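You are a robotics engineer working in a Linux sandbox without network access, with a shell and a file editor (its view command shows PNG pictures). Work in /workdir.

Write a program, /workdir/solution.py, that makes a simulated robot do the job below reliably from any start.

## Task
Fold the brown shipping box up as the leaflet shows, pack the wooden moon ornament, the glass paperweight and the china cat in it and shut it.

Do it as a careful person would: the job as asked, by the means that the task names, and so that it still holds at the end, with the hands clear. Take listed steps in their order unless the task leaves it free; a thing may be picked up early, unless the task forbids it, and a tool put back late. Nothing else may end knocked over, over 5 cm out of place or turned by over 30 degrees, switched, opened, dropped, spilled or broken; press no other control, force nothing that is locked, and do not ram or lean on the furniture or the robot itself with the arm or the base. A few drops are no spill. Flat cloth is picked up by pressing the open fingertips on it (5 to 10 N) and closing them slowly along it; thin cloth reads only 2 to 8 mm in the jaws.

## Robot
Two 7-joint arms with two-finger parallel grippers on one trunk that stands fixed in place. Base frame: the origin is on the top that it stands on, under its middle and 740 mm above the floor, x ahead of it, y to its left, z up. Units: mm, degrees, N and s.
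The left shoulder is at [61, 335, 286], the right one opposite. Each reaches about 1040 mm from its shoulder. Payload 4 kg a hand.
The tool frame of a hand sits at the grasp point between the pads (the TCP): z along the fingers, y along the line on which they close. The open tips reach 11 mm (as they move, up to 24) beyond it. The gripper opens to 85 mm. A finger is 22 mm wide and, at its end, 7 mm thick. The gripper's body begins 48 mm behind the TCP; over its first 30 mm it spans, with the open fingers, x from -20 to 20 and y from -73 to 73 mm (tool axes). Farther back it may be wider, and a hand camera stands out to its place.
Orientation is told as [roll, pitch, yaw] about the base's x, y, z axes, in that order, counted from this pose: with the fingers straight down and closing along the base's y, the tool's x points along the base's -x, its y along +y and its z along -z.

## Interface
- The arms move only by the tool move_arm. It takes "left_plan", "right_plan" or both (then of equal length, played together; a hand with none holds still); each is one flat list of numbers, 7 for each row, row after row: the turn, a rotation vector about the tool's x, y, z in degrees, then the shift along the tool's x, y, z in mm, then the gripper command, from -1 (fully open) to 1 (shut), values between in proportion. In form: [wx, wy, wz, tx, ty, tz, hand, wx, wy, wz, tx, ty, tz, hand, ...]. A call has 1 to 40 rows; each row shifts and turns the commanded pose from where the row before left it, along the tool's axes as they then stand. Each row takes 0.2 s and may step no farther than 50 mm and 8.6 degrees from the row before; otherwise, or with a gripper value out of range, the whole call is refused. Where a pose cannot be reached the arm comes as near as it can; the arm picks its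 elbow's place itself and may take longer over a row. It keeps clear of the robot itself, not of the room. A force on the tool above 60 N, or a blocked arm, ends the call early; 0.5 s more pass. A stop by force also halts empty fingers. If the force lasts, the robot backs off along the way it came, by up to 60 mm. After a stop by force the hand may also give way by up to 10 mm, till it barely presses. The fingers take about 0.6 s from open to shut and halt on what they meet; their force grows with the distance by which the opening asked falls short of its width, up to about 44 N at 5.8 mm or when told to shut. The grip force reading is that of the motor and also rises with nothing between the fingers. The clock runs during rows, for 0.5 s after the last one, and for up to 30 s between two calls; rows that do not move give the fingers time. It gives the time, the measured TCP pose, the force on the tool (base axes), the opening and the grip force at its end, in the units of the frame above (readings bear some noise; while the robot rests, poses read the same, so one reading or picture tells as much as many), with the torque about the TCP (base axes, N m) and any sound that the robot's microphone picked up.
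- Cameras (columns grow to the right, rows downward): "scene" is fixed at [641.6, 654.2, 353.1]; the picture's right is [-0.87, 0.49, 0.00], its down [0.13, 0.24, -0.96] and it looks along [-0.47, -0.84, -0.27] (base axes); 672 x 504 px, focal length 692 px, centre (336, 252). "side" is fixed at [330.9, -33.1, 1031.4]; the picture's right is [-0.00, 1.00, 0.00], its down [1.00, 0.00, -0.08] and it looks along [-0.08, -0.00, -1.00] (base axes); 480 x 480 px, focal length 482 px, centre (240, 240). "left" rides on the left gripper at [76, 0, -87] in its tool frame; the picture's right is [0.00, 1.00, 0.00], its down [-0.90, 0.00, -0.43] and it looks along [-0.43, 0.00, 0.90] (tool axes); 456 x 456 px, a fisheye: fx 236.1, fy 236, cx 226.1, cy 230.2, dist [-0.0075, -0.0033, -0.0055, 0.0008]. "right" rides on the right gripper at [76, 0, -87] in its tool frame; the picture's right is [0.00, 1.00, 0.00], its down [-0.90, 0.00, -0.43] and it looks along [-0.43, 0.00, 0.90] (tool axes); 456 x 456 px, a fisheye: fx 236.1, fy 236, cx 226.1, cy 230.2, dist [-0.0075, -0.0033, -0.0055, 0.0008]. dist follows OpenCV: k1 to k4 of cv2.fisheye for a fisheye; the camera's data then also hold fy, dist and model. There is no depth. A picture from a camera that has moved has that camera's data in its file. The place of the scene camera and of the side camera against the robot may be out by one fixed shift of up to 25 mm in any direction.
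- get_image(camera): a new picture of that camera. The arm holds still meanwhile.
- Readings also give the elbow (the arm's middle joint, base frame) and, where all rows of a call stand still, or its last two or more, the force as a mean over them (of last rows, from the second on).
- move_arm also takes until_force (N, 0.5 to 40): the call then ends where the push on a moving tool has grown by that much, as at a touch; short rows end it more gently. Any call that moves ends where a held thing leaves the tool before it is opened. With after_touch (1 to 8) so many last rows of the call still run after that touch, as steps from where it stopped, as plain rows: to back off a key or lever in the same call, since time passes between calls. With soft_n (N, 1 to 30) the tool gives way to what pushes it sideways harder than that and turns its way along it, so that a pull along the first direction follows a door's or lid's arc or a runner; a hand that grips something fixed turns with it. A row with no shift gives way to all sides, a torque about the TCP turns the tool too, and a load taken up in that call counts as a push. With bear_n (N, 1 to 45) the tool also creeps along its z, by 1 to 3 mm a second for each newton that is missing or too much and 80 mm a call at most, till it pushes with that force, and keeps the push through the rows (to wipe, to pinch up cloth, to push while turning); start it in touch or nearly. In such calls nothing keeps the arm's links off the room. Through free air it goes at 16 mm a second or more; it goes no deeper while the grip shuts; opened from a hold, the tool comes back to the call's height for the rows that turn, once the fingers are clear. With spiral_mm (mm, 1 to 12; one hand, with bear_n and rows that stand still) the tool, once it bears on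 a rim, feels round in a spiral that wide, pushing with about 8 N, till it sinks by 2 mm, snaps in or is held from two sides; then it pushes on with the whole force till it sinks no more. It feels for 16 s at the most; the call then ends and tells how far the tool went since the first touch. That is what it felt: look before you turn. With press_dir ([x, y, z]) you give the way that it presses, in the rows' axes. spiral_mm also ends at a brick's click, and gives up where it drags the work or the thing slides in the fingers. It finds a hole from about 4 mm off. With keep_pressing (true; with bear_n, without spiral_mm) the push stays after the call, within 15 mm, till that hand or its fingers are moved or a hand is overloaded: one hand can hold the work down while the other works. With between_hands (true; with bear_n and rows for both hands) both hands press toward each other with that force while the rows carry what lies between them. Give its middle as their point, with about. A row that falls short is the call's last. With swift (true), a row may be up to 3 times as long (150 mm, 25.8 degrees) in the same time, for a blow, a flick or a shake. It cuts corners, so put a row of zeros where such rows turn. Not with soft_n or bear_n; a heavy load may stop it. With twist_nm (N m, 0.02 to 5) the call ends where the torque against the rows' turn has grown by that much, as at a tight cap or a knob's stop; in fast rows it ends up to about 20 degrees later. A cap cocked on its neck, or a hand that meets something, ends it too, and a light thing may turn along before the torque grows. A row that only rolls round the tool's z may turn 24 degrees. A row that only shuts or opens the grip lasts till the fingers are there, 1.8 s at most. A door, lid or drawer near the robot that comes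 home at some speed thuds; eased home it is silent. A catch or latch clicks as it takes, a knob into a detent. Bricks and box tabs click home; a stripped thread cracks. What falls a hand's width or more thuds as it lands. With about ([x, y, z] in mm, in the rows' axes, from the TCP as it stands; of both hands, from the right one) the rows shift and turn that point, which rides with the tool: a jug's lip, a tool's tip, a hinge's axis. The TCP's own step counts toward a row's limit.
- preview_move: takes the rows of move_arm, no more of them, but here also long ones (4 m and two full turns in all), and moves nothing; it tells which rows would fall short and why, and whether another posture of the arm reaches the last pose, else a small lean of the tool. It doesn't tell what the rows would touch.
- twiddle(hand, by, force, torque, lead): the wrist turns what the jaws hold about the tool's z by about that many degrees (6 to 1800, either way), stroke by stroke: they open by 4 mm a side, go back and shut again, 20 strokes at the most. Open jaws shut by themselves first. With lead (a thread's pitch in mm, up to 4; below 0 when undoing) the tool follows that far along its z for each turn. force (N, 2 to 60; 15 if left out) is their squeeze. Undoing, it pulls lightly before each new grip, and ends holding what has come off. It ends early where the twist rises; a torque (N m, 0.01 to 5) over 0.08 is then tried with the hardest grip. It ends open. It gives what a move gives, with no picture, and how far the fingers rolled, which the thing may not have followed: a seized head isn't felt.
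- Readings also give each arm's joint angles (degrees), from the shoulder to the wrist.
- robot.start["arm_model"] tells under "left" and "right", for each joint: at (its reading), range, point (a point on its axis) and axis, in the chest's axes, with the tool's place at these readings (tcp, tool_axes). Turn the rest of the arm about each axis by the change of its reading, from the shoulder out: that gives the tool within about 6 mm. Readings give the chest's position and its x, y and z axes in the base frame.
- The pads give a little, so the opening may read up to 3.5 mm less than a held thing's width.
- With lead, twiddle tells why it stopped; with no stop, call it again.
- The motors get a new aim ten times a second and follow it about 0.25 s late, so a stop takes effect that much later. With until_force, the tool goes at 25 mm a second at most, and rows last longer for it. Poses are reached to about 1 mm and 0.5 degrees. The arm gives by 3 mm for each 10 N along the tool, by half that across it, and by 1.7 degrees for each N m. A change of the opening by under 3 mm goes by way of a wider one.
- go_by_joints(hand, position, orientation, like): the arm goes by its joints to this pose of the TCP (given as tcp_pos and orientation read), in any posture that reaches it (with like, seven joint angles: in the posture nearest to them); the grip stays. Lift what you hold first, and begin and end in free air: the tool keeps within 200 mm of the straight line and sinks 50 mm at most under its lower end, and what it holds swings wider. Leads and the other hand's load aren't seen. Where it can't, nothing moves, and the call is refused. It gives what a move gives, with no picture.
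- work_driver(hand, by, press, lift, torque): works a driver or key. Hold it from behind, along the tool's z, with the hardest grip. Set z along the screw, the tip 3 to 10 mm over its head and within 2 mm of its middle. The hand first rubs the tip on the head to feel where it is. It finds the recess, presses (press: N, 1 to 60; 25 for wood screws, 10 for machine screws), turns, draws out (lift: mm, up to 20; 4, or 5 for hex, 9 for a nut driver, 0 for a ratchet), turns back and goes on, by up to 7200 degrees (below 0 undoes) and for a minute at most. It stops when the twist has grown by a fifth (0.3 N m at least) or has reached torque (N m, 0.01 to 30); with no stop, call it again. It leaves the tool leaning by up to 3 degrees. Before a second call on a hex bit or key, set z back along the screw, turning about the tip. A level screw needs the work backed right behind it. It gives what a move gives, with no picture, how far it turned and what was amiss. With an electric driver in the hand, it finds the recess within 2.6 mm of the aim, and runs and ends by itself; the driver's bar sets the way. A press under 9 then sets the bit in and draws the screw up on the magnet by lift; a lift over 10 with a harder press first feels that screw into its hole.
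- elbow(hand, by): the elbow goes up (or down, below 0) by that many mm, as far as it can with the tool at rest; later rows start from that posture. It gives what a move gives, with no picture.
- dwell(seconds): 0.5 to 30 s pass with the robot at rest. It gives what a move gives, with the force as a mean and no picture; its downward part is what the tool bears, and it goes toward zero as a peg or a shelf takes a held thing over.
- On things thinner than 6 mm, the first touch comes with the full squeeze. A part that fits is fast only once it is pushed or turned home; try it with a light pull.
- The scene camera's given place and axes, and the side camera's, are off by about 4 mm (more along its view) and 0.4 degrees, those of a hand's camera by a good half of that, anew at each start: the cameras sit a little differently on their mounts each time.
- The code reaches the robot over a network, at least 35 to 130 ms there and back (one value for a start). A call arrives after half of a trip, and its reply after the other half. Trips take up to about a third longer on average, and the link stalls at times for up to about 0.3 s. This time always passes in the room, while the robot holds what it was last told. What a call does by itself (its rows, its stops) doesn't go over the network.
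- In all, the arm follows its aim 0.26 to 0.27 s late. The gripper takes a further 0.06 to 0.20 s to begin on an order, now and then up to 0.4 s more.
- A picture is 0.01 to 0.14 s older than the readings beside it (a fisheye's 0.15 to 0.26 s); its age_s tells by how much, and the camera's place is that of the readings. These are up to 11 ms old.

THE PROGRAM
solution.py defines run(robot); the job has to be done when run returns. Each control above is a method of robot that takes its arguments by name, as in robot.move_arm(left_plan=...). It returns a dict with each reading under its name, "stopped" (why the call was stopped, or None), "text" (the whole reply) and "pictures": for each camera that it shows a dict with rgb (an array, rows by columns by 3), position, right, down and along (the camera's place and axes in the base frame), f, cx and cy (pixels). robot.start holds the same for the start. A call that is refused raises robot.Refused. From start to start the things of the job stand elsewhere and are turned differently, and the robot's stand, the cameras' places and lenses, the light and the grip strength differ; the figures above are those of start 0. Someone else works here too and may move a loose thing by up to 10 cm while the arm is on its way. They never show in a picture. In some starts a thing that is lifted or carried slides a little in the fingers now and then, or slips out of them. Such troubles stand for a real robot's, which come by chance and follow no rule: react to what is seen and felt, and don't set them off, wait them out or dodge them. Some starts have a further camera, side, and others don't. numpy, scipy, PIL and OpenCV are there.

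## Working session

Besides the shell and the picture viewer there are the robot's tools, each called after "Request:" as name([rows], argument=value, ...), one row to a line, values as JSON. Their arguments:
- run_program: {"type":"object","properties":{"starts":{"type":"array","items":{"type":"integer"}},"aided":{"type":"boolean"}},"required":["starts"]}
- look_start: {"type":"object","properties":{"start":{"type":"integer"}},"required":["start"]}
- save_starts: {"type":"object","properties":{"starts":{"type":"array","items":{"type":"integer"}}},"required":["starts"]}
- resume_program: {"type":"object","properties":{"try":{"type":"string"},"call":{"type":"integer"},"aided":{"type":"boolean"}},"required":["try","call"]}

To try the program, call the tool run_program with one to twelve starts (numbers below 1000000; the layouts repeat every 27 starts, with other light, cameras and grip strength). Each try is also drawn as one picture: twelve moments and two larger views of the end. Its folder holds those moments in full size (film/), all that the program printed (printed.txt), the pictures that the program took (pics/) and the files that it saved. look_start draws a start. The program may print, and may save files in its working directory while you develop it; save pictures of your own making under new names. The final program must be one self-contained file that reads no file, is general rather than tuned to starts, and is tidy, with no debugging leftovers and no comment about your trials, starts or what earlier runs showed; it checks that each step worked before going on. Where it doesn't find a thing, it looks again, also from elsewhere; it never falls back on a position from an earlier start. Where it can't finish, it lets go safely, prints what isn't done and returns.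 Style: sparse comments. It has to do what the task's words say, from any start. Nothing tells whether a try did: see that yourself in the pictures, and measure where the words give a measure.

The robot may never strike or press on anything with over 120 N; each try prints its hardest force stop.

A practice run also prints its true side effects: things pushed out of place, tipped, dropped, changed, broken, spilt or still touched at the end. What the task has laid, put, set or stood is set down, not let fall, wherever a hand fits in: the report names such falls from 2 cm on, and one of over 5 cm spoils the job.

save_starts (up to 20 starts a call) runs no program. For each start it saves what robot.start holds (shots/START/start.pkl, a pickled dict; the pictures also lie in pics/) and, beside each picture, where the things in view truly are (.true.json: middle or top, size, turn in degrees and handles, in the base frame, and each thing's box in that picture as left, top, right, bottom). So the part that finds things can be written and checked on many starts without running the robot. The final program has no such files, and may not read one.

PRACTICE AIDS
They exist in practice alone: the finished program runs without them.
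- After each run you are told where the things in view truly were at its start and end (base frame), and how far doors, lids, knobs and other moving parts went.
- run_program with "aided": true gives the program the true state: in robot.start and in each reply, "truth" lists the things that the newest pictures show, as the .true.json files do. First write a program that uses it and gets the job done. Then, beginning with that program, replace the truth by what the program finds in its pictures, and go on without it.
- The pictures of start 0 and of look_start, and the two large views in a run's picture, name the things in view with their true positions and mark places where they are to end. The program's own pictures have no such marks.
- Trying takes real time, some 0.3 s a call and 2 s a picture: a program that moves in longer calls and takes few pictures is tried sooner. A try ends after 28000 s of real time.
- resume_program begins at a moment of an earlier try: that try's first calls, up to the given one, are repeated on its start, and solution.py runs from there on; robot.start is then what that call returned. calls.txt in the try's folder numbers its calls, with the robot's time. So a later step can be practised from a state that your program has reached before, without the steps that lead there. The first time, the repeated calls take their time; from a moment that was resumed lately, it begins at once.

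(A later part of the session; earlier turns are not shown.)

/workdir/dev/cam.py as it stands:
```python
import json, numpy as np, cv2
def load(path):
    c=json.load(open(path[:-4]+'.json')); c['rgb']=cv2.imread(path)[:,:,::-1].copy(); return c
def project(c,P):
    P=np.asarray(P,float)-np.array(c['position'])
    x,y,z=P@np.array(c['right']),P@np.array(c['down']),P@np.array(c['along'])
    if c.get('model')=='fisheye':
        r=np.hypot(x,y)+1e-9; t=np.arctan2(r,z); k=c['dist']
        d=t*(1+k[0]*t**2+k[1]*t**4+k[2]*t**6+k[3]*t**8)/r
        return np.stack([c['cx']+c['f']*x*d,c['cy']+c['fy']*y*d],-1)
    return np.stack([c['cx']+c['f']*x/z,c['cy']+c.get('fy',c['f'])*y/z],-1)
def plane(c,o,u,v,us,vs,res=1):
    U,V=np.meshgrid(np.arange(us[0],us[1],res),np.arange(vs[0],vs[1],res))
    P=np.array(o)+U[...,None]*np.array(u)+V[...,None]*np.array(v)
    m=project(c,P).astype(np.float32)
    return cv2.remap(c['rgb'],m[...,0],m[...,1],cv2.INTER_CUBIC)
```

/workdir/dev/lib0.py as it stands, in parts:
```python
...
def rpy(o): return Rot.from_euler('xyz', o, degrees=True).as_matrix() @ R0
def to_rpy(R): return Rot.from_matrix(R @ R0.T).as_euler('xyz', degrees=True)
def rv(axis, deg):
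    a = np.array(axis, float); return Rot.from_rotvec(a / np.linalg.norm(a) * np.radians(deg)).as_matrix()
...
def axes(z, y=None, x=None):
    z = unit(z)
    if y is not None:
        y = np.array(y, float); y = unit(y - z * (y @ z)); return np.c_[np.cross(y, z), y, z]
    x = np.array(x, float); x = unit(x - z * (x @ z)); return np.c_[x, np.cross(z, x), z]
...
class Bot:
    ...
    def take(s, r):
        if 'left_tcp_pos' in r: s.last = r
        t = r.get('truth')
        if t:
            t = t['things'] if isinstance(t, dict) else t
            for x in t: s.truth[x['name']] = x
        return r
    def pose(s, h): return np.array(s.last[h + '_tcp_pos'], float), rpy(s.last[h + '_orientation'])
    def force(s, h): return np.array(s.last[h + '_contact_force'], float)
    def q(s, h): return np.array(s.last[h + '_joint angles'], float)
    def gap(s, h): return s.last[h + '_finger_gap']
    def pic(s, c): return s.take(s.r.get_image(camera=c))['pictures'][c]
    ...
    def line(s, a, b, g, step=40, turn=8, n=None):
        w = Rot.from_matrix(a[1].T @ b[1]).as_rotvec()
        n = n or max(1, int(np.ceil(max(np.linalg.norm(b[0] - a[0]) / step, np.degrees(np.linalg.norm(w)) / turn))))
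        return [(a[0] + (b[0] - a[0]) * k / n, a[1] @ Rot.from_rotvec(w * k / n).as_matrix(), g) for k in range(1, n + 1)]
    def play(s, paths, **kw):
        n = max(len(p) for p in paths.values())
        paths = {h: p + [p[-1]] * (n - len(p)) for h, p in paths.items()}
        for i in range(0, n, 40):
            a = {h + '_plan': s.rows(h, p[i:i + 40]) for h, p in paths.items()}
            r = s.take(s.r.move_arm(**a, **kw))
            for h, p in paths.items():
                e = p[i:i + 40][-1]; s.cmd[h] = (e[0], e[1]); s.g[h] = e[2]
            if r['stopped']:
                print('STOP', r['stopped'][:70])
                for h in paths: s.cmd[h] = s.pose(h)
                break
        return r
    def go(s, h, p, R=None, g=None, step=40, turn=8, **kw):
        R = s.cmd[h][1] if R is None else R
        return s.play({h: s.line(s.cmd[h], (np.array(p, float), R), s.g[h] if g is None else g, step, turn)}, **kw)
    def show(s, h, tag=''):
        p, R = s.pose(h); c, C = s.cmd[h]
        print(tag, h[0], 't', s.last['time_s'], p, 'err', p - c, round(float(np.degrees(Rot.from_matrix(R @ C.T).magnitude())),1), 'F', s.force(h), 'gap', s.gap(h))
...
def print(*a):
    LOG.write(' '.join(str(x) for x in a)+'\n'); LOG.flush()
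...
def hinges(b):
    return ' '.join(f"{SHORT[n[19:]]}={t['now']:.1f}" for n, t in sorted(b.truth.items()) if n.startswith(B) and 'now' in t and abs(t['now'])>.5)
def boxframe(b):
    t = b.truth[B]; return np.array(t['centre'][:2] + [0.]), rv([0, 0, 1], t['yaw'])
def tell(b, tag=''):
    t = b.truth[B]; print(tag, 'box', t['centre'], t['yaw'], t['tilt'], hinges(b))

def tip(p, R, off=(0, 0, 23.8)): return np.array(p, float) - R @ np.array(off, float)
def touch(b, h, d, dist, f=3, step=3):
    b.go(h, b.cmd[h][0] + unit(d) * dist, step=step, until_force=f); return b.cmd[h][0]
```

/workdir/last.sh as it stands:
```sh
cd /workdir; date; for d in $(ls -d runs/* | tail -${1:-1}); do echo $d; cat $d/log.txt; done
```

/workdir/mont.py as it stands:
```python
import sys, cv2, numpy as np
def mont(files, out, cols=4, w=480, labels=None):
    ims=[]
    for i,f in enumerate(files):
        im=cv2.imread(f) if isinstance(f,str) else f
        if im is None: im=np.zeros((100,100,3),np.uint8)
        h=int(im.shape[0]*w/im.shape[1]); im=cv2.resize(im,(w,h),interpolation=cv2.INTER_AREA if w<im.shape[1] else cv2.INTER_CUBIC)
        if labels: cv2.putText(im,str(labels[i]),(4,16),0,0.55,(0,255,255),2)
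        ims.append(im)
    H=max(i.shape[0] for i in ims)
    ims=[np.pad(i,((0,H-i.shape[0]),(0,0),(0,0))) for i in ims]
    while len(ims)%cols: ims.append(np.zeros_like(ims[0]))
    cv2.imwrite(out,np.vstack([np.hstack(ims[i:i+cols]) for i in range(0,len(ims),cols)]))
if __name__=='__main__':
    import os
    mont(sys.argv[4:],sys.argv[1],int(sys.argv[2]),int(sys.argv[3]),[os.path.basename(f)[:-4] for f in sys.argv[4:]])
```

Request:
run_program(starts=[26], aided=true)

```text
start 26: the program ran to its end; ended at 32 s after 17 calls; force stops 0; side effects: order box is still touched; picture: runs/013_start26/film.png
truly, at the start (base frame, mm): brown shipping box middle [218.0, -179.0, 2.0], turned 1.0 degrees; wooden moon ornament middle [84.0, 199.0, 14.0], turned -10.0 degrees; brown shipping box inside top [218.0, -177.0, 3.0], turned 1.0 degrees; glass paperweight middle [167.0, 220.0, 16.0], turned -113.0 degrees; china cat middle [250.0, 280.0, 14.0], turned 10.0 degrees; brown shipping box right back ear middle [338.0, -79.0, 2.0], turned to 0.0 degrees (shut 90.0, open 0.0); brown shipping box right side middle [339.0, -177.0, 2.0], turned to 0.0 degrees (shut 90.0, open 0.0); brown shipping box right lid wing middle [328.0, 19.0, 2.0], turned to 0.0 degrees (shut 90.0, open 0.0); brown shipping box right front ear middle [340.0, -279.0, 2.0], turned to -0.0 degrees (shut 90.0, open 0.0); brown shipping box back wall middle [217.0, -79.0, 2.0], turned to -0.0 degrees (shut 90.0, open 0.0); brown shipping box lid middle [216.0, 15.0, 2.0], turned to 0.0 degrees (shut 90.0, open 0.0); brown shipping box front wall middle [219.0, -278.0, 2.0], turned to -0.0 degrees (shut 90.0, open 0.0); brown shipping box wall top middle [219.0,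 -304.0, 2.0], turned to -0.0 degrees (shut 90.0, open 0.0); brown shipping box lid flap middle [215.0, 104.0, 2.0], turned to 0.0 degrees (shut 90.0, open 0.0); brown shipping box inner wall middle [219.0, -329.0, 2.0], turned to 0.0 degrees (shut 90.0, open 0.0)
truly, at the end (base frame, mm): brown shipping box middle [217.0, -180.0, 2.0], turned 1.0 degrees; wooden moon ornament middle [84.0, 199.0, 14.0], turned -10.0 degrees; brown shipping box inside top [217.0, -178.0, 3.0], turned 1.0 degrees; glass paperweight middle [167.0, 220.0, 16.0], turned -113.0 degrees; china cat middle [250.0, 280.0, 14.0], turned 10.0 degrees; brown shipping box right side middle [338.0, -178.0, 5.0], turned to 9.9 degrees (shut 90.0, open 0.0); brown shipping box left side middle [95.0, -182.0, 2.0], turned to 0.1 degrees (shut 90.0, open 0.0); brown shipping box right back ear middle [337.0, -80.0, 5.0], turned to 0.1 degrees (shut 90.0, open 0.0); brown shipping box left back ear middle [94.0, -83.0, 2.0], turned to 0.1 degrees (shut 90.0, open 0.0); brown shipping box right front ear middle [340.0, -280.0, 5.0], turned to 0.0 degrees (shut 90.0, open 0.0); brown shipping box back wall middle [216.0, -81.0, 2.0], turned to 0.1 degrees (shut 90.0, open 0.0); brown shipping box left front ear middle [97.0, -284.0, 2.0], turned to 0.0 degrees (shut 90.0, open 0.0); brown shipping box front wall middle [219.0, -279.0, 2.0], turned to 0.0 degrees (shut 90.0, open 0.0); brown shipping box wall top middle [219.0, -305.0, 2.0], turned to -0.0 degrees (shut 90.0, open 0.0); brown shipping box inner wall middle [220.0, -331.0, 2.0], turned to -0.0 degrees (shut 90.0, open 0.0); brown shipping box left lid wing middle [102.0, 14.0, 2.0], turned to -0.0 degrees (shut 90.0, open 0.0)
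truly, parts that move: brown shipping box right back ear turns from 90 (shut) to 0 (open) degrees: 0 at the start, 0 to 0.1 on the way, 0.1 at the end; brown shipping box right side turns from 90 (shut) to 0 (open) degrees: 0 at the start, 0 to 29.9 on the way, 9.9 at the end; brown shipping box right lid wing turns from 90 (shut) to 0 (open) degrees: 0 at the start, 0 to 0 on the way, -0 at the end; brown shipping box right front ear turns from 90 (shut) to 0 (open) degrees: -0 at the start, -0 to -0 on the way, 0 at the end; brown shipping box back wall turns from 90 (shut) to 0 (open) degrees: -0 at the start, -0 to 0.1 on the way, 0.1 at the end; brown shipping box lid turns from 90 (shut) to 0 (open) degrees: 0 at the start, 0 to 0 on the way, 0 at the end; brown shipping box front wall turns from 90 (shut) to 0 (open) degrees: -0 at the start, -0 to -0 on the way, 0 at the end; brown shipping box wall top turns from 90 (shut) to 0 (open) degrees: -0 at the start, -0 to -0 on the way, -0 at the end
```

```bash
/workdir/last.sh
```

```text
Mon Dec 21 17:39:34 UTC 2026
runs/013_start26
 box [218.0, -179.0, 2.0] 1.0 0 
STOP stopped in row 6 (left hand): the force on the tool changed by as much
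STOP stopped in row 4 (right hand): the force on the tool changed by as muc
tip [147.2  -0.9  -0.2]
 [135.   0.   0.] [143.1  -0.1   1.3] [11.2 -1.6 -0.3] 85.6 RS=1.6 [218.0, -179.0, 2.0]
 [134.4   0.    4. ] [142.7  -0.    5. ] [10.9 -2.1 -0.6] 85.6 RS=6.6 [218.0, -179.0, 2.0]
 [134.    0.    7.9] [141.8  -0.    8.7] [11.5 -1.9 -1.3] 85.6 RS=11.3 [218.0, -180.0, 2.0]
 [133.3   0.   11.8] [140.5   0.1  12.8] [10.4 -1.8 -1.7] 85.6 RS=16.4 [217.0, -180.0, 2.0]
 [132.4   0.   15.6] [138.9   0.2  16.7] [10.3 -1.9 -0.6] 85.6 RS=22.2 [217.0, -180.0, 2.0]
 [131.2   0.   19.3] [137.1   0.3  20.6] [ 8.7 -1.2 -0.4] 85.6 RS=27.3 [217.0, -180.0, 2.0]
 [129.7   0.   22.8] [135.5   0.4  23.7] [ 7.6 -0.7 -0.3] 85.6 RS=29.9 [217.0, -180.0, 2.0]
 [128.1   0.   26.1] [129.7  -0.7  25.6] [-0.1  0.  -0. ] 85.3 RS=9.9 [217.0, -180.0, 2.0]
 [126.2   0.   29.3] [127.3  -0.3  29. ] [ 0.2 -0.  -0.2] 85.3 RS=9.9 [217.0, -180.0, 2.0]
```

```bash
cd /workdir/dev && cat > e4.py <<'E'
def run(robot):
    b=Bot(robot); tell(b)
    c,F=boxframe(b); W=lambda *p: c+F@np.array(p,float)
    RL=F@axes([0.0,-.35,-1],x=[-1,0,0])
    b.go('right',[400,-200,300]); 
    lean,press=0,8
    def RA(l): a=np.radians(l); return F@axes([-np.sin(a),0,-np.cos(a)],y=[1,0,0])
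    RR=RA(lean); off=(0,-7,23.8)
    b.go('right',tip(W(150,0,60),RR,off),RR,g=1)
    b.go('left',tip(W(-65,0,150),RL),RL,g=1); b.go('left',tip(W(-65,0,15),RL))
    touch(b,'left',[0,0,-1],20)
    b.play({'left':[b.cmd['left']+(1,)]*5},bear_n=35,keep_pressing=True,press_dir=list(RL.T@[0,0,-1.]))
    b.go('right',tip(W(149,0,5),RR,off)); touch(b,'right',[0,0,-1],20)
    t0=F.T@(b.cmd['right'][0]+RR@off-c); print('tip',t0)
    z0=t0[2]+.2
    def mv(P,tag='',R=RR):
        b.play({'right':[(tip(W(*p),R,off),R,1) for p in P+[P[-1]]*3]}); q,R=b.pose('right')
        print(tag,np.array(P[-1]),F.T@(q+R@off-c),np.array(b.last.get('right_mean force',[0])),b.gap('right'),hinges(b),b.truth[B]['centre'])
    mv([(x,0,z0) for x in (146,144,142,140,138,137)])
    arc=lambda th,r=45.5-press:(99+r*np.cos(np.radians(th)),0,z0+(r+3)*np.sin(np.radians(th)))
    for t in range(0,40,10):
        mv([arc(t+k) for k in (2.5,5,7.5,10)])
    p=np.array(arc(40))
    mv([p+[k,0,0] for k in (5,10,20,25,30)],'release')
    if b.truth[B+' right side']['now']<8: return
    RR=RA(25)
    b.go('right',tip(W(160,0,15),RR,off),RR)
    mv([(155,0,10),(150,0,7)],R=RR)
    for x in (135,120,105):
        mv([(x+10,0,7),(x+5,0,7),(x,0,7)],R=RR)
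    mv([(115,0,10),(135,0,20),(145,0,30)],'release',R=RR)
    RR=RA(0)
    b.go('right',tip(W(145,0,30),RR,off),RR)
    for x in (102,90,80,70):
        zz=30 if x>75 else 25
        mv([(x+30,0,zz),(x+20,0,zz),(x+10,0,zz),(x,0,zz)])
        mv([(x+20,0,30),(130,0,30)],'release')
        b.take(robot.dwell(seconds=5)); tell(b)
    b.take(robot.dwell(seconds=30)); tell(b)
    b.pic('scene')
E
cat lib0.py e4.py > ../solution.py
```

```text
(no output)
```

Request:
run_program(starts=[26], aided=true)

```text
start 26: the program ran to its end; ended at 29 s after 14 calls; force stops 0; side effects: order box is still touched; picture: runs/014_start26/film.png
truly, at the start (base frame, mm): brown shipping box middle [218.0, -179.0, 2.0], turned 1.0 degrees; wooden moon ornament middle [84.0, 199.0, 14.0], turned -10.0 degrees; brown shipping box inside top [218.0, -177.0, 3.0], turned 1.0 degrees; glass paperweight middle [167.0, 220.0, 16.0], turned -113.0 degrees; china cat middle [250.0, 280.0, 14.0], turned 10.0 degrees; brown shipping box right back ear middle [338.0, -79.0, 2.0], turned to 0.0 degrees (shut 90.0, open 0.0); brown shipping box right side middle [339.0, -177.0, 2.0], turned to 0.0 degrees (shut 90.0, open 0.0); brown shipping box right lid wing middle [328.0, 19.0, 2.0], turned to 0.0 degrees (shut 90.0, open 0.0); brown shipping box right front ear middle [340.0, -279.0, 2.0], turned to -0.0 degrees (shut 90.0, open 0.0); brown shipping box back wall middle [217.0, -79.0, 2.0], turned to -0.0 degrees (shut 90.0, open 0.0); brown shipping box lid middle [216.0, 15.0, 2.0], turned to 0.0 degrees (shut 90.0, open 0.0); brown shipping box front wall middle [219.0, -278.0, 2.0], turned to -0.0 degrees (shut 90.0, open 0.0); brown shipping box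 wall top middle [219.0, -304.0, 2.0], turned to -0.0 degrees (shut 90.0, open 0.0); brown shipping box lid flap middle [215.0, 104.0, 2.0], turned to 0.0 degrees (shut 90.0, open 0.0); brown shipping box inner wall middle [219.0, -329.0, 2.0], turned to 0.0 degrees (shut 90.0, open 0.0)
truly, at the end (base frame, mm): brown shipping box middle [217.0, -181.0, 2.0], turned 1.0 degrees; wooden moon ornament middle [84.0, 199.0, 14.0], turned -10.0 degrees; brown shipping box inside top [217.0, -179.0, 3.0], turned 1.0 degrees; glass paperweight middle [167.0, 220.0, 16.0], turned -113.0 degrees; china cat middle [250.0, 280.0, 14.0], turned 10.0 degrees; brown shipping box left side middle [96.0, -182.0, 2.0], turned to 0.1 degrees (shut 90.0, open 0.0); brown shipping box right side middle [339.0, -180.0, 2.0], turned to 0.0 degrees (shut 90.0, open 0.0); brown shipping box left back ear middle [95.0, -84.0, 2.0], turned to 0.1 degrees (shut 90.0, open 0.0); brown shipping box back wall middle [216.0, -82.0, 2.0], turned to 0.1 degrees (shut 90.0, open 0.0); brown shipping box right back ear middle [338.0, -81.0, 2.0], turned to 0.1 degrees (shut 90.0, open 0.0); brown shipping box right front ear middle [340.0, -282.0, 2.0], turned to 0.0 degrees (shut 90.0, open 0.0); brown shipping box left front ear middle [97.0, -284.0, 2.0], turned to 0.0 degrees (shut 90.0, open 0.0); brown shipping box front wall middle [218.0, -280.0, 2.0], turned to 0.0 degrees (shut 90.0, open 0.0); brown shipping box wall top middle [219.0, -306.0, 2.0], turned to -0.0 degrees (shut 90.0, open 0.0); brown shipping box inner wall middle [219.0, -332.0, 2.0], turned to -0.0 degrees (shut 90.0, open 0.0); brown shipping box left lid wing middle [104.0, 14.0, 2.0], turned to -0.0 degrees (shut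 90.0, open 0.0)
truly, parts that move: brown shipping box right back ear turns from 90 (shut) to 0 (open) degrees: 0 at the start, 0 to 0.1 on the way, 0.1 at the end; brown shipping box right side turns from 90 (shut) to 0 (open) degrees: 0 at the start, 0 to 9.4 on the way, 0 at the end; brown shipping box right lid wing turns from 90 (shut) to 0 (open) degrees: 0 at the start, 0 to 0 on the way, 0 at the end; brown shipping box right front ear turns from 90 (shut) to 0 (open) degrees: -0 at the start, -0 to -0 on the way, 0 at the end; brown shipping box back wall turns from 90 (shut) to 0 (open) degrees: -0 at the start, -0 to 0.1 on the way, 0.1 at the end; brown shipping box lid turns from 90 (shut) to 0 (open) degrees: 0 at the start, 0 to 0 on the way, 0 at the end; brown shipping box front wall turns from 90 (shut) to 0 (open) degrees: -0 at the start, -0 to -0 on the way, 0 at the end; brown shipping box wall top turns from 90 (shut) to 0 (open) degrees: -0 at the start, -0 to -0 on the way, -0 at the end
```

```bash
/workdir/last.sh
```

```text
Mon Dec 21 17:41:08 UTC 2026
runs/014_start26
 box [218.0, -179.0, 2.0] 1.0 0 
STOP stopped in row 6 (left hand): the force on the tool changed by as much
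STOP stopped in row 3 (right hand): the force on the tool changed by as muc
tip [148.3  -0.8   0.1]
 [137.    0.    0.3] [141.9   0.7   1.1] [ 5.9 -1.3  0.1] 0.3 RS=1.2 [218.0, -180.0, 2.0]
 [135.9   0.    7.3] [140.9   0.3   7.7] [ 6.4  0.6 -2.1] 0.3 RS=9.4 [217.0, -181.0, 2.0]
 [134.2   0.   14.2] [135.2  -0.3  14.1] [0.  0.2 0. ] 0.3  [217.0, -181.0, 2.0]
 [131.5   0.   20.5] [132.4  -0.1  21.2] [ 0.1  0.  -0. ] 0.3  [217.0, -181.0, 2.0]
 [127.7   0.   26.3] [128.6  -0.2  27.1] [ 0.  -0.4 -0. ] 0.3  [217.0, -181.0, 2.0]
release [157.7   0.   26.3] [159.   -1.   25.9] [-0.   0.1  0.4] 0.3  [217.0, -181.0, 2.0]
```

```bash
cd /workdir/dev && python3 - <<'E'
s=open('e4.py').read()
s=s.replace("def mv(P,tag='',R=RR):\n        b.play({'right':[(tip(W(*p),R,off),R,1) for p in P+[P[-1]]*3]}); q,R=b.pose('right')","def mv(P,tag='',R=RR,**kw):\n        b.play({'right':[(tip(W(*p),R,off),R,1) for p in P+[P[-1]]*3]},**kw); q,R=b.pose('right')")
a=s.index("    mv([(x,0,z0)"); e=s.index("    mv([p+[k,0,0]")
s=s[:a]+"""    mv([(x,0,z0) for x in (146,144,143)])
    pd=lambda th:list(RR.T@F@[-np.cos(np.radians(th)),0,-np.sin(np.radians(th))])
    mv([(143,0,z0)]*3,bear_n=14,press_dir=pd(0),keep_pressing=True)
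    arc=lambda th,r=45.5:(143-r+r*np.cos(np.radians(th)),0,z0+r*np.sin(np.radians(th)))
    for t in range(0,40,20):
        mv([arc(t+k) for k in np.arange(2.5,20.1,2.5)],bear_n=14,press_dir=pd(t+10),keep_pressing=True)
    p=np.array(arc(40))
    b.go('right',b.cmd['right'][0]); b.show('right')
"""+s[e:]
s=s.replace("    mv([p+[k,0,0] for k in (5,10,20,25,30)],'release')","    mv([p+[k,0,0] for k in (5,10,20,25,30)],'release'); b.cmd['right']=(b.pose('right')[0],RR)")
open('e4.py','w').write(s)
E
cat lib0.py e4.py > ../solution.py
```

```text
(no output)
```

Request:
run_program(starts=[26], aided=true)

```text
start 26: the program ran to its end; ended at 108 s after 35 calls; force stops 0; side effects: order box is still touched; picture: runs/015_start26/film.png
truly, at the start (base frame, mm): brown shipping box middle [218.0, -179.0, 2.0], turned 1.0 degrees; wooden moon ornament middle [84.0, 199.0, 14.0], turned -10.0 degrees; brown shipping box inside top [218.0, -177.0, 3.0], turned 1.0 degrees; glass paperweight middle [167.0, 220.0, 16.0], turned -113.0 degrees; china cat middle [250.0, 280.0, 14.0], turned 10.0 degrees; brown shipping box right back ear middle [338.0, -79.0, 2.0], turned to 0.0 degrees (shut 90.0, open 0.0); brown shipping box right side middle [339.0, -177.0, 2.0], turned to 0.0 degrees (shut 90.0, open 0.0); brown shipping box right lid wing middle [328.0, 19.0, 2.0], turned to 0.0 degrees (shut 90.0, open 0.0); brown shipping box right front ear middle [340.0, -279.0, 2.0], turned to -0.0 degrees (shut 90.0, open 0.0); brown shipping box back wall middle [217.0, -79.0, 2.0], turned to -0.0 degrees (shut 90.0, open 0.0); brown shipping box lid middle [216.0, 15.0, 2.0], turned to 0.0 degrees (shut 90.0, open 0.0); brown shipping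 box front wall middle [219.0, -278.0, 2.0], turned to -0.0 degrees (shut 90.0, open 0.0); brown shipping box wall top middle [219.0, -304.0, 2.0], turned to -0.0 degrees (shut 90.0, open 0.0); brown shipping box lid flap middle [215.0, 104.0, 2.0], turned to 0.0 degrees (shut 90.0, open 0.0); brown shipping box inner wall middle [219.0, -329.0, 2.0], turned to 0.0 degrees (shut 90.0, open 0.0)
truly, at the end (base frame, mm): brown shipping box middle [210.0, -184.0, 1.0], turned 2.0 degrees; wooden moon ornament middle [84.0, 199.0, 14.0], turned -10.0 degrees; brown shipping box inside top [210.0, -182.0, 3.0], turned 2.0 degrees; glass paperweight middle [167.0, 220.0, 16.0], turned -113.0 degrees; china cat middle [250.0, 280.0, 14.0], turned 10.0 degrees; brown shipping box right side middle [330.0, -179.0, 10.0], turned to 21.5 degrees (shut 90.0, open 0.0); brown shipping box left side middle [88.0, -189.0, 2.0], turned to 0.4 degrees (shut 90.0, open 0.0); brown shipping box right back ear middle [325.0, -80.0, 10.0], turned to 0.0 degrees (shut 90.0, open 0.0); brown shipping box left back ear middle [84.0, -90.0, 2.0], turned to 0.4 degrees (shut 90.0, open 0.0); brown shipping box back wall middle [205.0, -85.0, 2.0], turned to 0.1 degrees (shut 90.0, open 0.0); brown shipping box right front ear middle [334.0, -281.0, 10.0], turned to -0.0 degrees (shut 90.0, open 0.0); brown shipping box front wall middle [214.0, -283.0, 2.0], turned to 0.3 degrees (shut 90.0, open 0.0); brown shipping box left front ear middle [92.0, -291.0, 2.0], turned to 0.3 degrees (shut 90.0, open 0.0); brown shipping box wall top middle [215.0, -309.0, 2.0], turned to -0.0 degrees (shut 90.0, open 0.0); brown shipping box inner wall middle [216.0, -334.0, 2.0], turned to -0.0 degrees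 (shut 90.0, open 0.0); brown shipping box lid middle [202.0, 9.0, 2.0], turned to -0.1 degrees (shut 90.0, open 0.0)
truly, parts that move: brown shipping box right back ear turns from 90 (shut) to 0 (open) degrees: 0 at the start, 0 to 0 on the way, 0 at the end; brown shipping box right side turns from 90 (shut) to 0 (open) degrees: 0 at the start, 0 to 47.5 on the way, 21.5 at the end; brown shipping box right lid wing turns from 90 (shut) to 0 (open) degrees: 0 at the start, 0 to 0 on the way, 0 at the end; brown shipping box right front ear turns from 90 (shut) to 0 (open) degrees: -0 at the start, -0 to -0 on the way, -0 at the end; brown shipping box back wall turns from 90 (shut) to 0 (open) degrees: -0 at the start, -0 to 0.2 on the way, 0.1 at the end; brown shipping box lid turns from 90 (shut) to 0 (open) degrees: 0 at the start, -0.1 to 0 on the way, -0.1 at the end; brown shipping box front wall turns from 90 (shut) to 0 (open) degrees: -0 at the start, -0 to 0.3 on the way, 0.3 at the end; brown shipping box wall top turns from 90 (shut) to 0 (open) degrees: -0 at the start, -0 to -0 on the way, -0 at the end
```

```bash
/workdir/last.sh
```

```text
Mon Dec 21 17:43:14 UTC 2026
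runs/015_start26
 box [218.0, -179.0, 2.0] 1.0 0 
STOP stopped in row 6 (left hand): the force on the tool changed by as much
STOP stopped in row 3 (right hand): the force on the tool changed by as muc
tip [148.4  -0.6   0. ]
 [143.    0.    0.2] [144.5   0.7   0.1] [ 0.1  0.1 -0.1] 0.3  [218.0, -180.0, 2.0]
 [143.    0.    0.2] [140.4   1.5   2. ] [10.  -1.5  0.1] 0.3 RS=2.6 [217.0, -180.0, 2.0]
 [140.3   0.   15.8] [135.5   1.7  17.8] [13.1 -2.   1.1] 0.3 RS=23.6 [216.0, -181.0, 2.0]
 [132.4   0.   29.4] [124.1   1.8  32.7] [12.5 -2.5  6.9] 0.3 RS=47.5 [216.0, -181.0, 1.0]
 r t 26.7 [ 348.5 -175.1   56.7] err [-8.8  1.5  3.5] 1.3 F [11.6 -2.4  6.8] gap 0.3
release [162.4   0.   29.4] [145.9   0.7  28. ] [0.3 0.1 0.1] 0.3 RS=20.7 [216.0, -181.0, 2.0]
 [150   0   7] [148.7   0.1   8.3] [-0.1 -0.3  0. ] 0.3 RS=20.7 [216.0, -181.0, 2.0]
 [135   0   7] [139.1  -0.9   9.2] [ 5.8 -0.5  1.6] 0.3 RS=22.7 [216.0, -181.0, 2.0]
 [120   0   7] [134.9  -0.6  12.4] [19.8 -1.   7.9] 0.3 RS=27.3 [213.0, -182.0, 1.0]
 [105   0   7] [126.5   0.3  15.5] [28.7 -1.1 13.9] 0.3 RS=31.7 [206.0, -183.0, 1.0]
release [145   0  30] [146.3   0.2  30.6] [ 0.2 -0.1  0.2] 0.3 RS=21.6 [206.0, -183.0, 1.0]
 [102   0  30] [102.    0.1  30.5] [ 0.2  0.  -0.2] 0.3 RS=21.6 [206.0, -183.0, 1.0]
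release [130   0  30] [128.8   0.3  30.5] [ 0.1  0.1 -0.2] 0.3 RS=21.6 [206.0, -183.0, 1.0]
 box [207.0, -183.0, 1.0] 2.0 0 RS=21.6
 [90  0 30] [90.1 -0.  29.6] [-0.3 -0.  -0.3] 0.3 RS=21.6 [207.0, -183.0, 1.0]
release [130   0  30] [130.7   0.4  30.2] [ 0.2 -0.   0.1] 0.3 RS=21.6 [207.0, -183.0, 1.0]
 box [207.0, -183.0, 1.0] 2.0 0 RS=21.6
 [80  0 30] [81.4 -0.7 30.1] [ 0.1  0.1 -0. ] 0.3 RS=21.6 [208.0, -184.0, 1.0]
release [130   0  30] [129.8  -1.2  29.4] [ 0.6 -0.1 -0.1] 0.3 RS=21.5 [208.0, -184.0, 1.0]
 box [208.0, -184.0, 1.0] 2.0 0 RS=21.5
 [70  0 25] [71.1  0.4 25.2] [-0.1  0.1 -0.1] 0.3 RS=21.5 [208.0, -184.0, 1.0]
release [130   0  30] [129.2   0.4  30. ] [ 0.6  0.  -0. ] 0.3 RS=21.5 [208.0, -184.0, 1.0]
 box [208.0, -184.0, 1.0] 2.0 0 RS=21.5
 box [210.0, -184.0, 1.0] 2.0 0 RS=21.5
```

```bash
cd /workdir/dev && cat > e5.py <<'E'
def run(robot):
    b=Bot(robot)
    b.go('right',[330,-100,330]); b.go('left',[330,250,330])
    # left camera looks toward -y at the right hand
    RL=rv([1,0,0],-64.5)@rpy([0,0,-90])
    pc=np.array([330,60,330.]); 
    b.go('left',pc-RL@[76,0,-87]+[0,50,0],RL); b.show('left'); print(b.q('left'))
    for g in (1,0,-1):
        for yaw in (0,90):
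            if g==0 and yaw==0: continue
            b.play({'right':b.line(b.cmd['right'],(np.array([330,-80,310.]),rpy([0,0,yaw])),g)+[(np.array([330,-80,310.]),rpy([0,0,yaw]),g)]*4}); b.pic('left'); print('pic',g,yaw,b.pose('right')[0],to_rpy(b.pose('right')[1]),b.gap('right'))
    b.go('left',[330,400,330],rpy([0,0,0]))
    b.go('right',[330,0,200],rpy([0,0,0]),g=1)
    for g in (1,-1):
      for ax,angs in (('x',(0,10,20,30,45,60)),('y',(-10,-20,-30,-45,-60))):
        for a in angs:
            if g==-1 and (ax=='y' and a!=-45): continue
            R=rpy([a,0,0]) if ax=='x' else rv([1,0,0],-a)@rpy([0,0,-90])
            if ax=='y': R=rv([1,0,0],-a)@rpy([0,0,90])
            b.go('right',[250,0,110],R,g=g)
            b.go('right',[250,0,45 if g==1 else 85])
            touch(b,'right',[0,0,-1],90,3,5); p,Rm=b.pose('right')
            print(g,ax,a,'down in tool',np.round(Rm.T@[0,0,-1],3).tolist(),'support',round(p[2]-3,1),b.force('right'))
            b.go('right',[250,0,110])
E
cat lib0.py e5.py > ../solution.py
```

```text
(no output)
```

Request:
run_program(starts=[26])

```text
start 26: the program ran to its end; ended at 156 s after 87 calls; force stops 0; side effects: none; picture: runs/016_start26/film.png
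truly, at the start (base frame, mm): brown shipping box middle [218.0, -179.0, 2.0], turned 1.0 degrees; wooden moon ornament middle [84.0, 199.0, 14.0], turned -10.0 degrees; brown shipping box inside top [218.0, -177.0, 3.0], turned 1.0 degrees; glass paperweight middle [167.0, 220.0, 16.0], turned -113.0 degrees; china cat middle [250.0, 280.0, 14.0], turned 10.0 degrees; brown shipping box right back ear middle [338.0, -79.0, 2.0], turned to 0.0 degrees (shut 90.0, open 0.0); brown shipping box right side middle [339.0, -177.0, 2.0], turned to 0.0 degrees (shut 90.0, open 0.0); brown shipping box right lid wing middle [328.0, 19.0, 2.0], turned to 0.0 degrees (shut 90.0, open 0.0); brown shipping box right front ear middle [340.0, -279.0, 2.0], turned to -0.0 degrees (shut 90.0, open 0.0); brown shipping box back wall middle [217.0, -79.0, 2.0], turned to -0.0 degrees (shut 90.0, open 0.0); brown shipping box lid middle [216.0, 15.0, 2.0], turned to 0.0 degrees (shut 90.0, open 0.0); brown shipping box front wall middle [219.0, -278.0, 2.0], turned to -0.0 degrees (shut 90.0, open 0.0); brown shipping box wall top middle [219.0, -304.0, 2.0], turned to -0.0 degrees (shut 90.0, open 0.0); brown shipping box lid flap middle [215.0, 104.0, 2.0], turned to 0.0 degrees (shut 90.0, open 0.0); brown shipping box inner wall middle [219.0, -329.0, 2.0], turned to 0.0 degrees (shut 90.0, open 0.0)
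truly, at the end (base frame, mm): brown shipping box middle [218.0, -179.0, 2.0], turned 1.0 degrees; wooden moon ornament middle [84.0, 199.0, 14.0], turned -10.0 degrees; brown shipping box inside top [218.0, -177.0, 3.0], turned 1.0 degrees; glass paperweight middle [167.0, 220.0, 16.0], turned -113.0 degrees; china cat middle [250.0, 280.0, 14.0], turned 10.0 degrees; brown shipping box lid middle [216.0, 15.0, 2.0], turned to 0.0 degrees (shut 90.0, open 0.0); brown shipping box right lid wing middle [328.0, 18.0, 2.0], turned to 0.1 degrees (shut 90.0, open 0.0); brown shipping box lid flap middle [215.0, 104.0, 2.0], turned to 0.0 degrees (shut 90.0, open 0.0); brown shipping box back wall middle [217.0, -79.0, 2.0], turned to -0.0 degrees (shut 90.0, open 0.0); model tree middle [185.0, 520.0, 22.0], turned 90.0 degrees; brown shipping box right back ear middle [338.0, -79.0, 2.0], turned to 0.0 degrees (shut 90.0, open 0.0); brown shipping box left lid wing middle [104.0, 16.0, 2.0], turned to 0.0 degrees (shut 90.0, open 0.0); small dome middle [265.0, 595.0, 26.0], turned 90.0 degrees; wide tower middle [105.0, 520.0, 47.0], turned 90.0 degrees; brown shipping box left back ear middle [95.0, -81.0, 2.0], turned to -0.0 degrees (shut 90.0, open 0.0); large dome middle [185.0, 595.0, 30.0], turned 90.0 degrees
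truly, parts that move: brown shipping box right back ear turns from 90 (shut) to 0 (open) degrees: 0 at the start, 0 to 0 on the way, 0 at the end; brown shipping box right side turns from 90 (shut) to 0 (open) degrees: 0 at the start, 0 to 0 on the way, 0 at the end; brown shipping box right lid wing turns from 90 (shut) to 0 (open) degrees: 0 at the start, 0 to 0.1 on the way, 0.1 at the end; brown shipping box right front ear turns from 90 (shut) to 0 (open) degrees: -0 at the start, -0 to -0 on the way, 0 at the end; brown shipping box back wall turns from 90 (shut) to 0 (open) degrees: -0 at the start, -0 to -0 on the way, -0 at the end; brown shipping box lid turns from 90 (shut) to 0 (open) degrees: 0 at the start, 0 to 0 on the way, 0 at the end; brown shipping box front wall turns from 90 (shut) to 0 (open) degrees: -0 at the start, -0 to -0 on the way, 0 at the end; brown shipping box wall top turns from 90 (shut) to 0 (open) degrees: -0 at the start, -0 to -0 on the way, -0 at the end
```

```bash
/workdir/last.sh | grep -v STOP; cd /workdir; d=$(ls -d runs/* | tail -1); python3 mont.py m1.png 3 640 $(ls $d/pics/*.png | grep -v /000_)
```

```text
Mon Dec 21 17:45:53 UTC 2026
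runs/016_start26
 l t 6.5 [330.   -1.5 360.8] err [ 0.  -0.3 -0.3] 0.2 F [-0.4  0.4 -0.5] gap 85.2
[ -36.8   72.1 -120.4  124.8   66.6   38.9  169.8]
pic 1 0 [329.1 -81.2 310.8] [-0.1  0.1 -0.1] 0.1
pic 1 90 [330.2 -80.1 310.5] [ 0.2  0.  89.7] 0.1
pic 0 90 [330.2 -80.2 310.5] [ 0.2  0.1 90.2] 42.4
pic -1 0 [330.2 -80.3 309.8] [-0.2 -0.2  0. ] 84.9
pic -1 90 [330.6 -78.9 310.7] [ 0.1 -0.1 89.8] 84.9
1 x 0 down in tool [-0.002, 0.002, 1.0] support 23.8 [-0.1 -1.3  0.5]
1 x 10 down in tool [0.0, -0.174, 0.985] support 23.9 [-0.1 -1.   1.5]
1 x 20 down in tool [0.002, -0.345, 0.938] support 23.6 [ 0.8 -0.6  1.5]
1 x 30 down in tool [-0.002, -0.498, 0.867] support 22.8 [0.4 0.  0.7]
1 x 45 down in tool [-0.019, -0.621, 0.784] support 21.5 [-0.2 -0.3  0. ]
1 x 60 down in tool [-0.049, -0.655, 0.754] support 21.1 [-0.7 -0.6  1.3]
1 y -10 down in tool [0.174, 0.0, 0.985] support 25.3 [-0.3 -0.1  2.8]
1 y -20 down in tool [0.345, 0.002, 0.938] support 26.1 [0.  0.2 0.9]
1 y -30 down in tool [0.494, -0.006, 0.869] support 26.3 [ 1.  -0.4  0.8]
1 y -45 down in tool [0.621, -0.003, 0.784] support 83.0 [-0.6  0.1 -0.4]
1 y -60 down in tool [0.801, -0.011, 0.599] support 175.7 [ 0.  -0.8 -0.1]
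-1 x 0 down in tool [-0.016, 0.124, 0.992] support 215.6 [ 0.7 -0.2 -0.5]
-1 x 10 down in tool [-0.017, -0.054, 0.998] support 215.5 [-0.6  0.5  1. ]
-1 x 20 down in tool [-0.019, -0.225, 0.974] support 216.4 [-0.8 -0.4 -0.5]
-1 x 30 down in tool [-0.016, -0.389, 0.921] support 217.7 [0.6 0.4 0. ]
-1 x 45 down in tool [-0.016, -0.614, 0.789] support 217.2 [ 1.2 -0.6  0.2]
-1 x 60 down in tool [-0.016, -0.796, 0.605] support 218.1 [-0.7 -0.2  0.1]
-1 y -45 down in tool [0.617, -0.018, 0.787] support 218.7 [-0.4  0.5 -0.4]
```

View /workdir/m1.png

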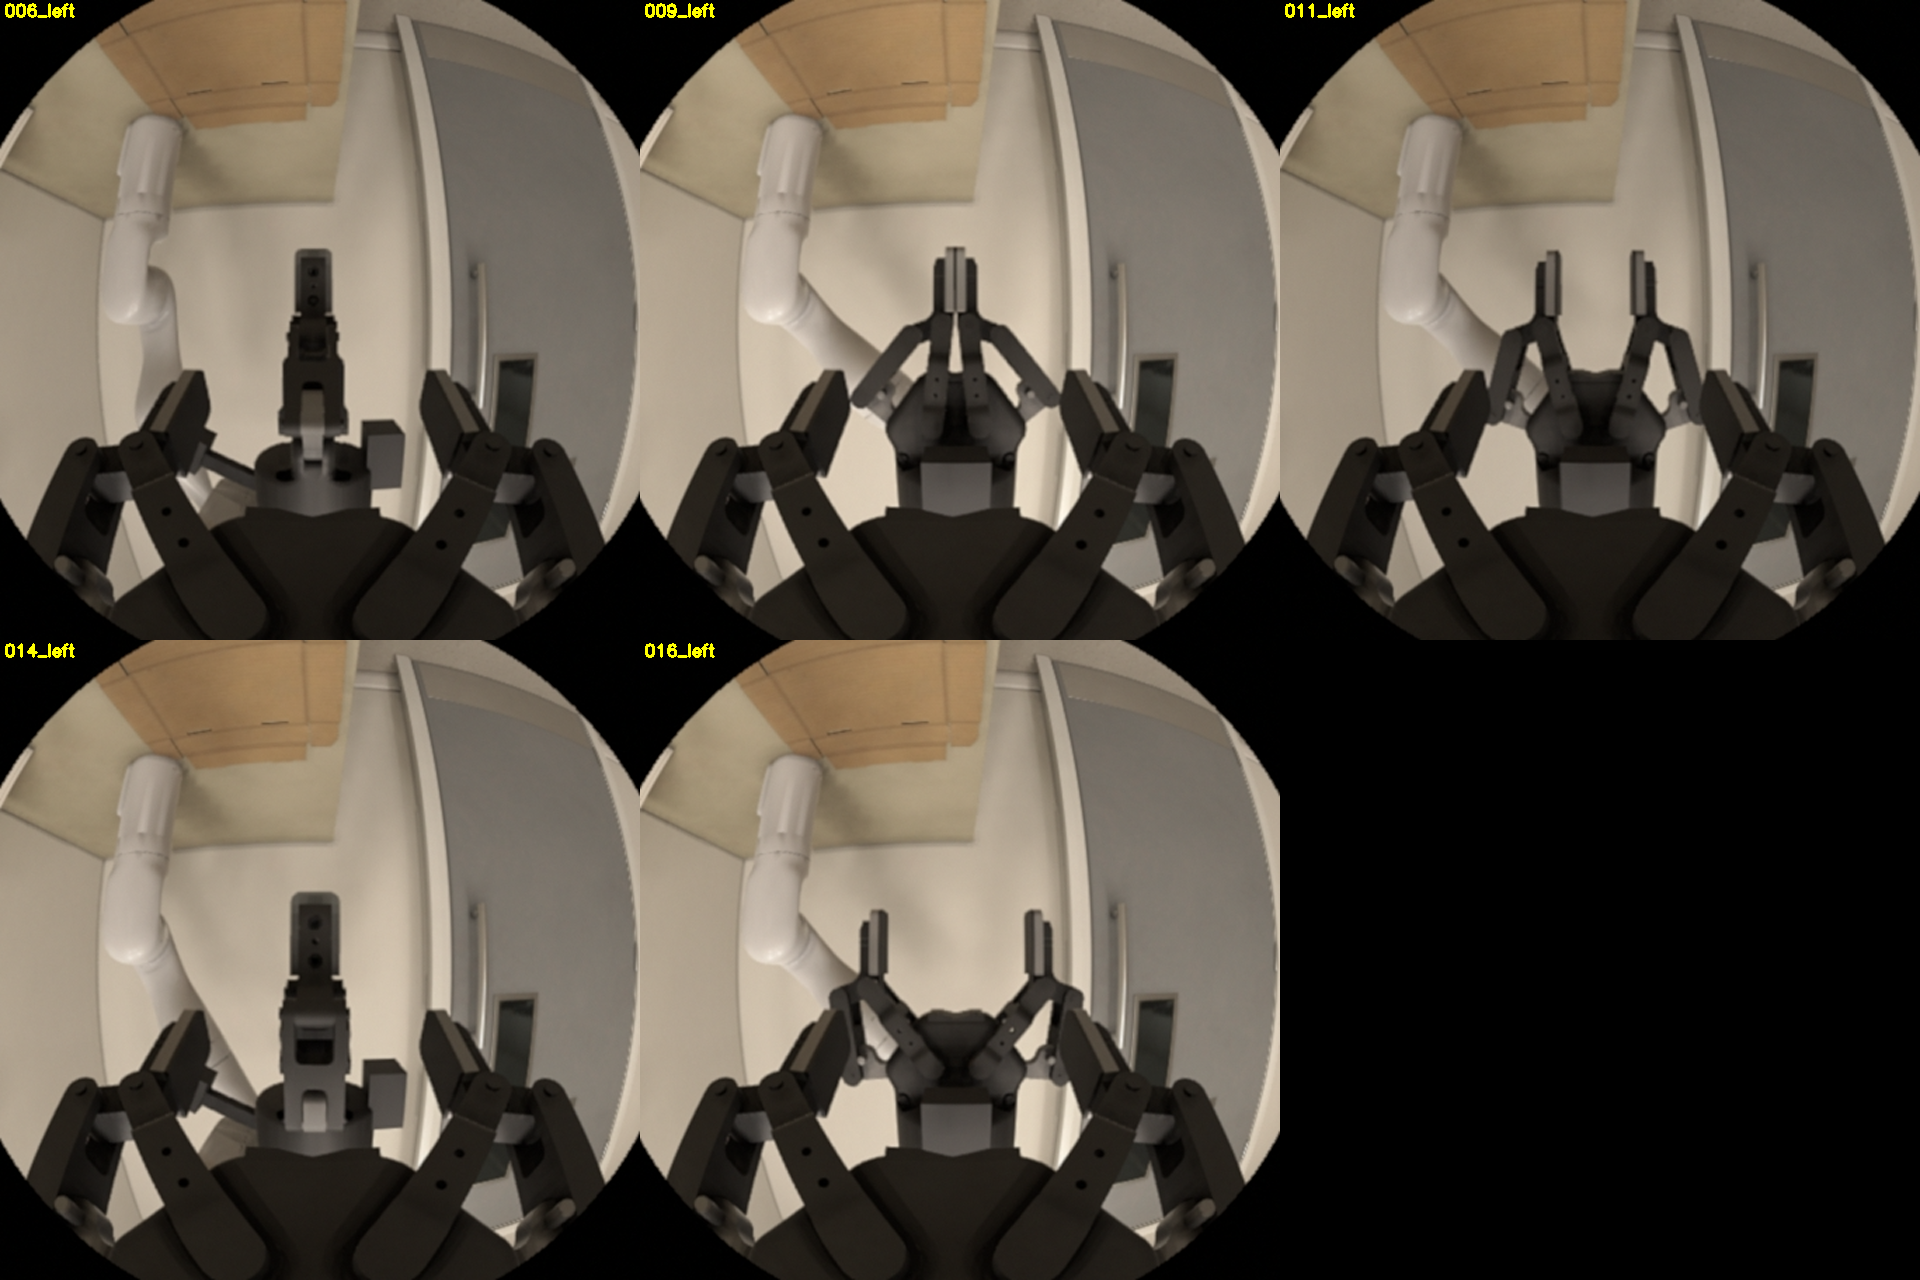

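```bash
cd /workdir/dev && python3 - <<'E'
from cam import *
ims=[]
for f,p,y0 in (('006',[329.1,-81.2,310.8],0),('009',[330.2,-80.1,310.5],11),('011',[330.2,-80.2,310.5],11),('016',[330.6,-78.9,310.7],11)):
    c=load(f'../runs/016_start26/pics/{f}_left.png')
    im=plane(c,np.array(p)+[0,y0,0],[1,0,0],[0,0,-1],(-80,80),(-130,35),1/3)
    im=np.clip(255*(im/255.)**0.6,0,255).astype(np.uint8)
    for k in range(-80,80,20): im[::6,(k+80)*3]=(255,255,0); cv2.putText(im,str(k),((k+80)*3,490),0,0.4,(255,0,0),1)
    for k in range(-120,35,20): im[(k+130)*3,::6]=(255,255,0); cv2.putText(im,str(k),(0,(k+130)*3),0,0.4,(255,0,0),1)
    ims.append(im)
cv2.imwrite('../m1.png',np.hstack(ims)[:,:,::-1])
E
python3 - <<'E'
s=open('/workdir/dev/lib0.py').read()
s=s.replace("                print('STOP', r['stopped'][:70])\n","                if 'changed by as much' not in r['stopped']: print('STOP', r['stopped'][:170])\n")
s=s.replace("""                break
        return r""","""                break
            for h in paths:
                e = np.linalg.norm(s.pose(h)[0] - s.cmd[h][0]); a = np.degrees(Rot.from_matrix(s.pose(h)[1] @ s.cmd[h][1].T).magnitude())
                if np.linalg.norm(s.force(h)) < 2.5 and 'bear_n' not in kw and (e > 2.5 or a > 1.2):
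                    if e > 12 or a > 3: print('RESYNC', h, round(e, 1), round(a, 1), s.q(h))
                    s.cmd[h] = s.pose(h)
        return r""")
s+='''
def hold(b, h, p, R, f=30, g=1, off=(0, 0, 23.8), up=90):
    b.go(h, tip(p + [0, 0, up], R, off), R, g=g); b.go(h, tip(p + [0, 0, 8], R, off))
    touch(b, h, [0, 0, -1], 15)
    b.play({h: [b.cmd[h] + (g,)] * 5}, bear_n=f, keep_pressing=True, press_dir=[float(x) for x in R.T @ [0, 0, -1.]])
def lift(b, h, dz=90):
    b.cmd[h] = b.pose(h); b.go(h, b.cmd[h][0] + [0, 0, dz]); b.cmd[h] = b.pose(h)
def ang(b, n): return b.truth[B + ' ' + n]['now']
'''
open('/workdir/dev/lib0.py','w').write(s)
E
cat > e6.py <<'E'
def drag(b,h,goal,yaw,f=12):
    c,F=boxframe(b); R=F@rpy([0,0,0]); off=(0,0,10.5)
    hold(b,h,c+F@[0,30,3],R,f,-1,off,up=150)
    G=rv([0,0,1],yaw); p,Rc=b.cmd[h]
    P=b.line((p,Rc),(np.array(goal)+G@F.T@(p-c),G@F.T@Rc),-1,step=8,turn=2)
    b.play({h:P},bear_n=f); b.show(h); tell(b,'dragged'); lift(b,h,120)
def side(b,h,s,over):
    c,F=boxframe(b); W=lambda p: c+F@np.array([s*p[0],p[1],p[2]],float)
    R=F@rpy([0,0,0 if s>0 else 180]); off=(11,0,23.8)
    nm='right side' if s>0 else 'left side'
    def mv(P,tag='',**kw):
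        b.play({h:[(tip(W(p),R,off),R,1) for p in P+[P[-1]]*2]},**kw); q,Rm=b.pose(h)
        print(tag,np.array(P[-1]),F.T@(q+Rm@off-c),np.array(b.last.get(h+'_mean force',[0])),hinges(b),b.truth[B]['centre'])
    b.go(h,tip(W((150,0,100)),R,off),R,g=1); b.go(h,tip(W((149,0,5)),R,off)); touch(b,h,[0,0,-1],20)
    z0=(b.cmd[h][0]+R@off)[2]+.2
    pd=lambda th:[float(x) for x in R.T@F@[-s*np.cos(np.radians(th)),0,-np.sin(np.radians(th))]]
    mv([(146,0,z0),(144,0,z0)]+[(144,0,z0)]*3,bear_n=14,press_dir=pd(0),keep_pressing=True)
    arc=lambda th,r=45.5:(144-r+r*np.cos(np.radians(th)),0,z0+r*np.sin(np.radians(th)))
    mv([arc(k) for k in np.arange(3,45.1,3)],bear_n=14,press_dir=pd(20))
    b.cmd[h]=b.pose(h); b.go(h,b.cmd[h][0]+F@[s*32,0,-15],step=6); b.cmd[h]=b.pose(h); tell(b,'released')
    b.go(h,tip(W((150,0,4)),R,off),R,step=10)
    t0=ang(b,nm); z1=45.5*np.sin(np.radians(t0))-4
    arc=lambda th:(99+45.5*np.cos(np.radians(th))+1.5*np.sin(np.radians(th))-4,0,min(45.5*np.sin(np.radians(th))-z1,28))
    mv([(146,0,4),arc(t0),arc(t0)]+[arc(k) for k in np.arange(t0+5,60,5)])
    mv([arc(k) for k in np.arange(60,91,5)])
    for o in over:
        x=99+(1.5/np.sin(np.radians(o))+26.5/np.tan(np.radians(o)))-2
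        mv([(x+(102-x)*k/4,0,28) for k in (4,3,2,1,0)],o)
        mv([(x+8*k,0,28) for k in (1,2,3,4,5)],'rel')
    b.take(b.r.dwell(seconds=10)); tell(b)
    lift(b,h)
def run(robot):
    b=Bot(robot); tell(b)
    b.go('left',[330,450,330])
    drag(b,'right',[270,-30,0],0)
    b.go('right',[420,-100,200])
    c,F=boxframe(b)
    b.go('left',[210,100,250],rpy([0,0,90]))
    hold(b,'left',c+F@[-60,0,3],rpy([0,0,90]),35)
    side(b,'right',1,(92,100,110,115,120))
    b.pic('scene')
E
cat lib0.py e6.py > ../solution.py
```

```text
(no output)
```

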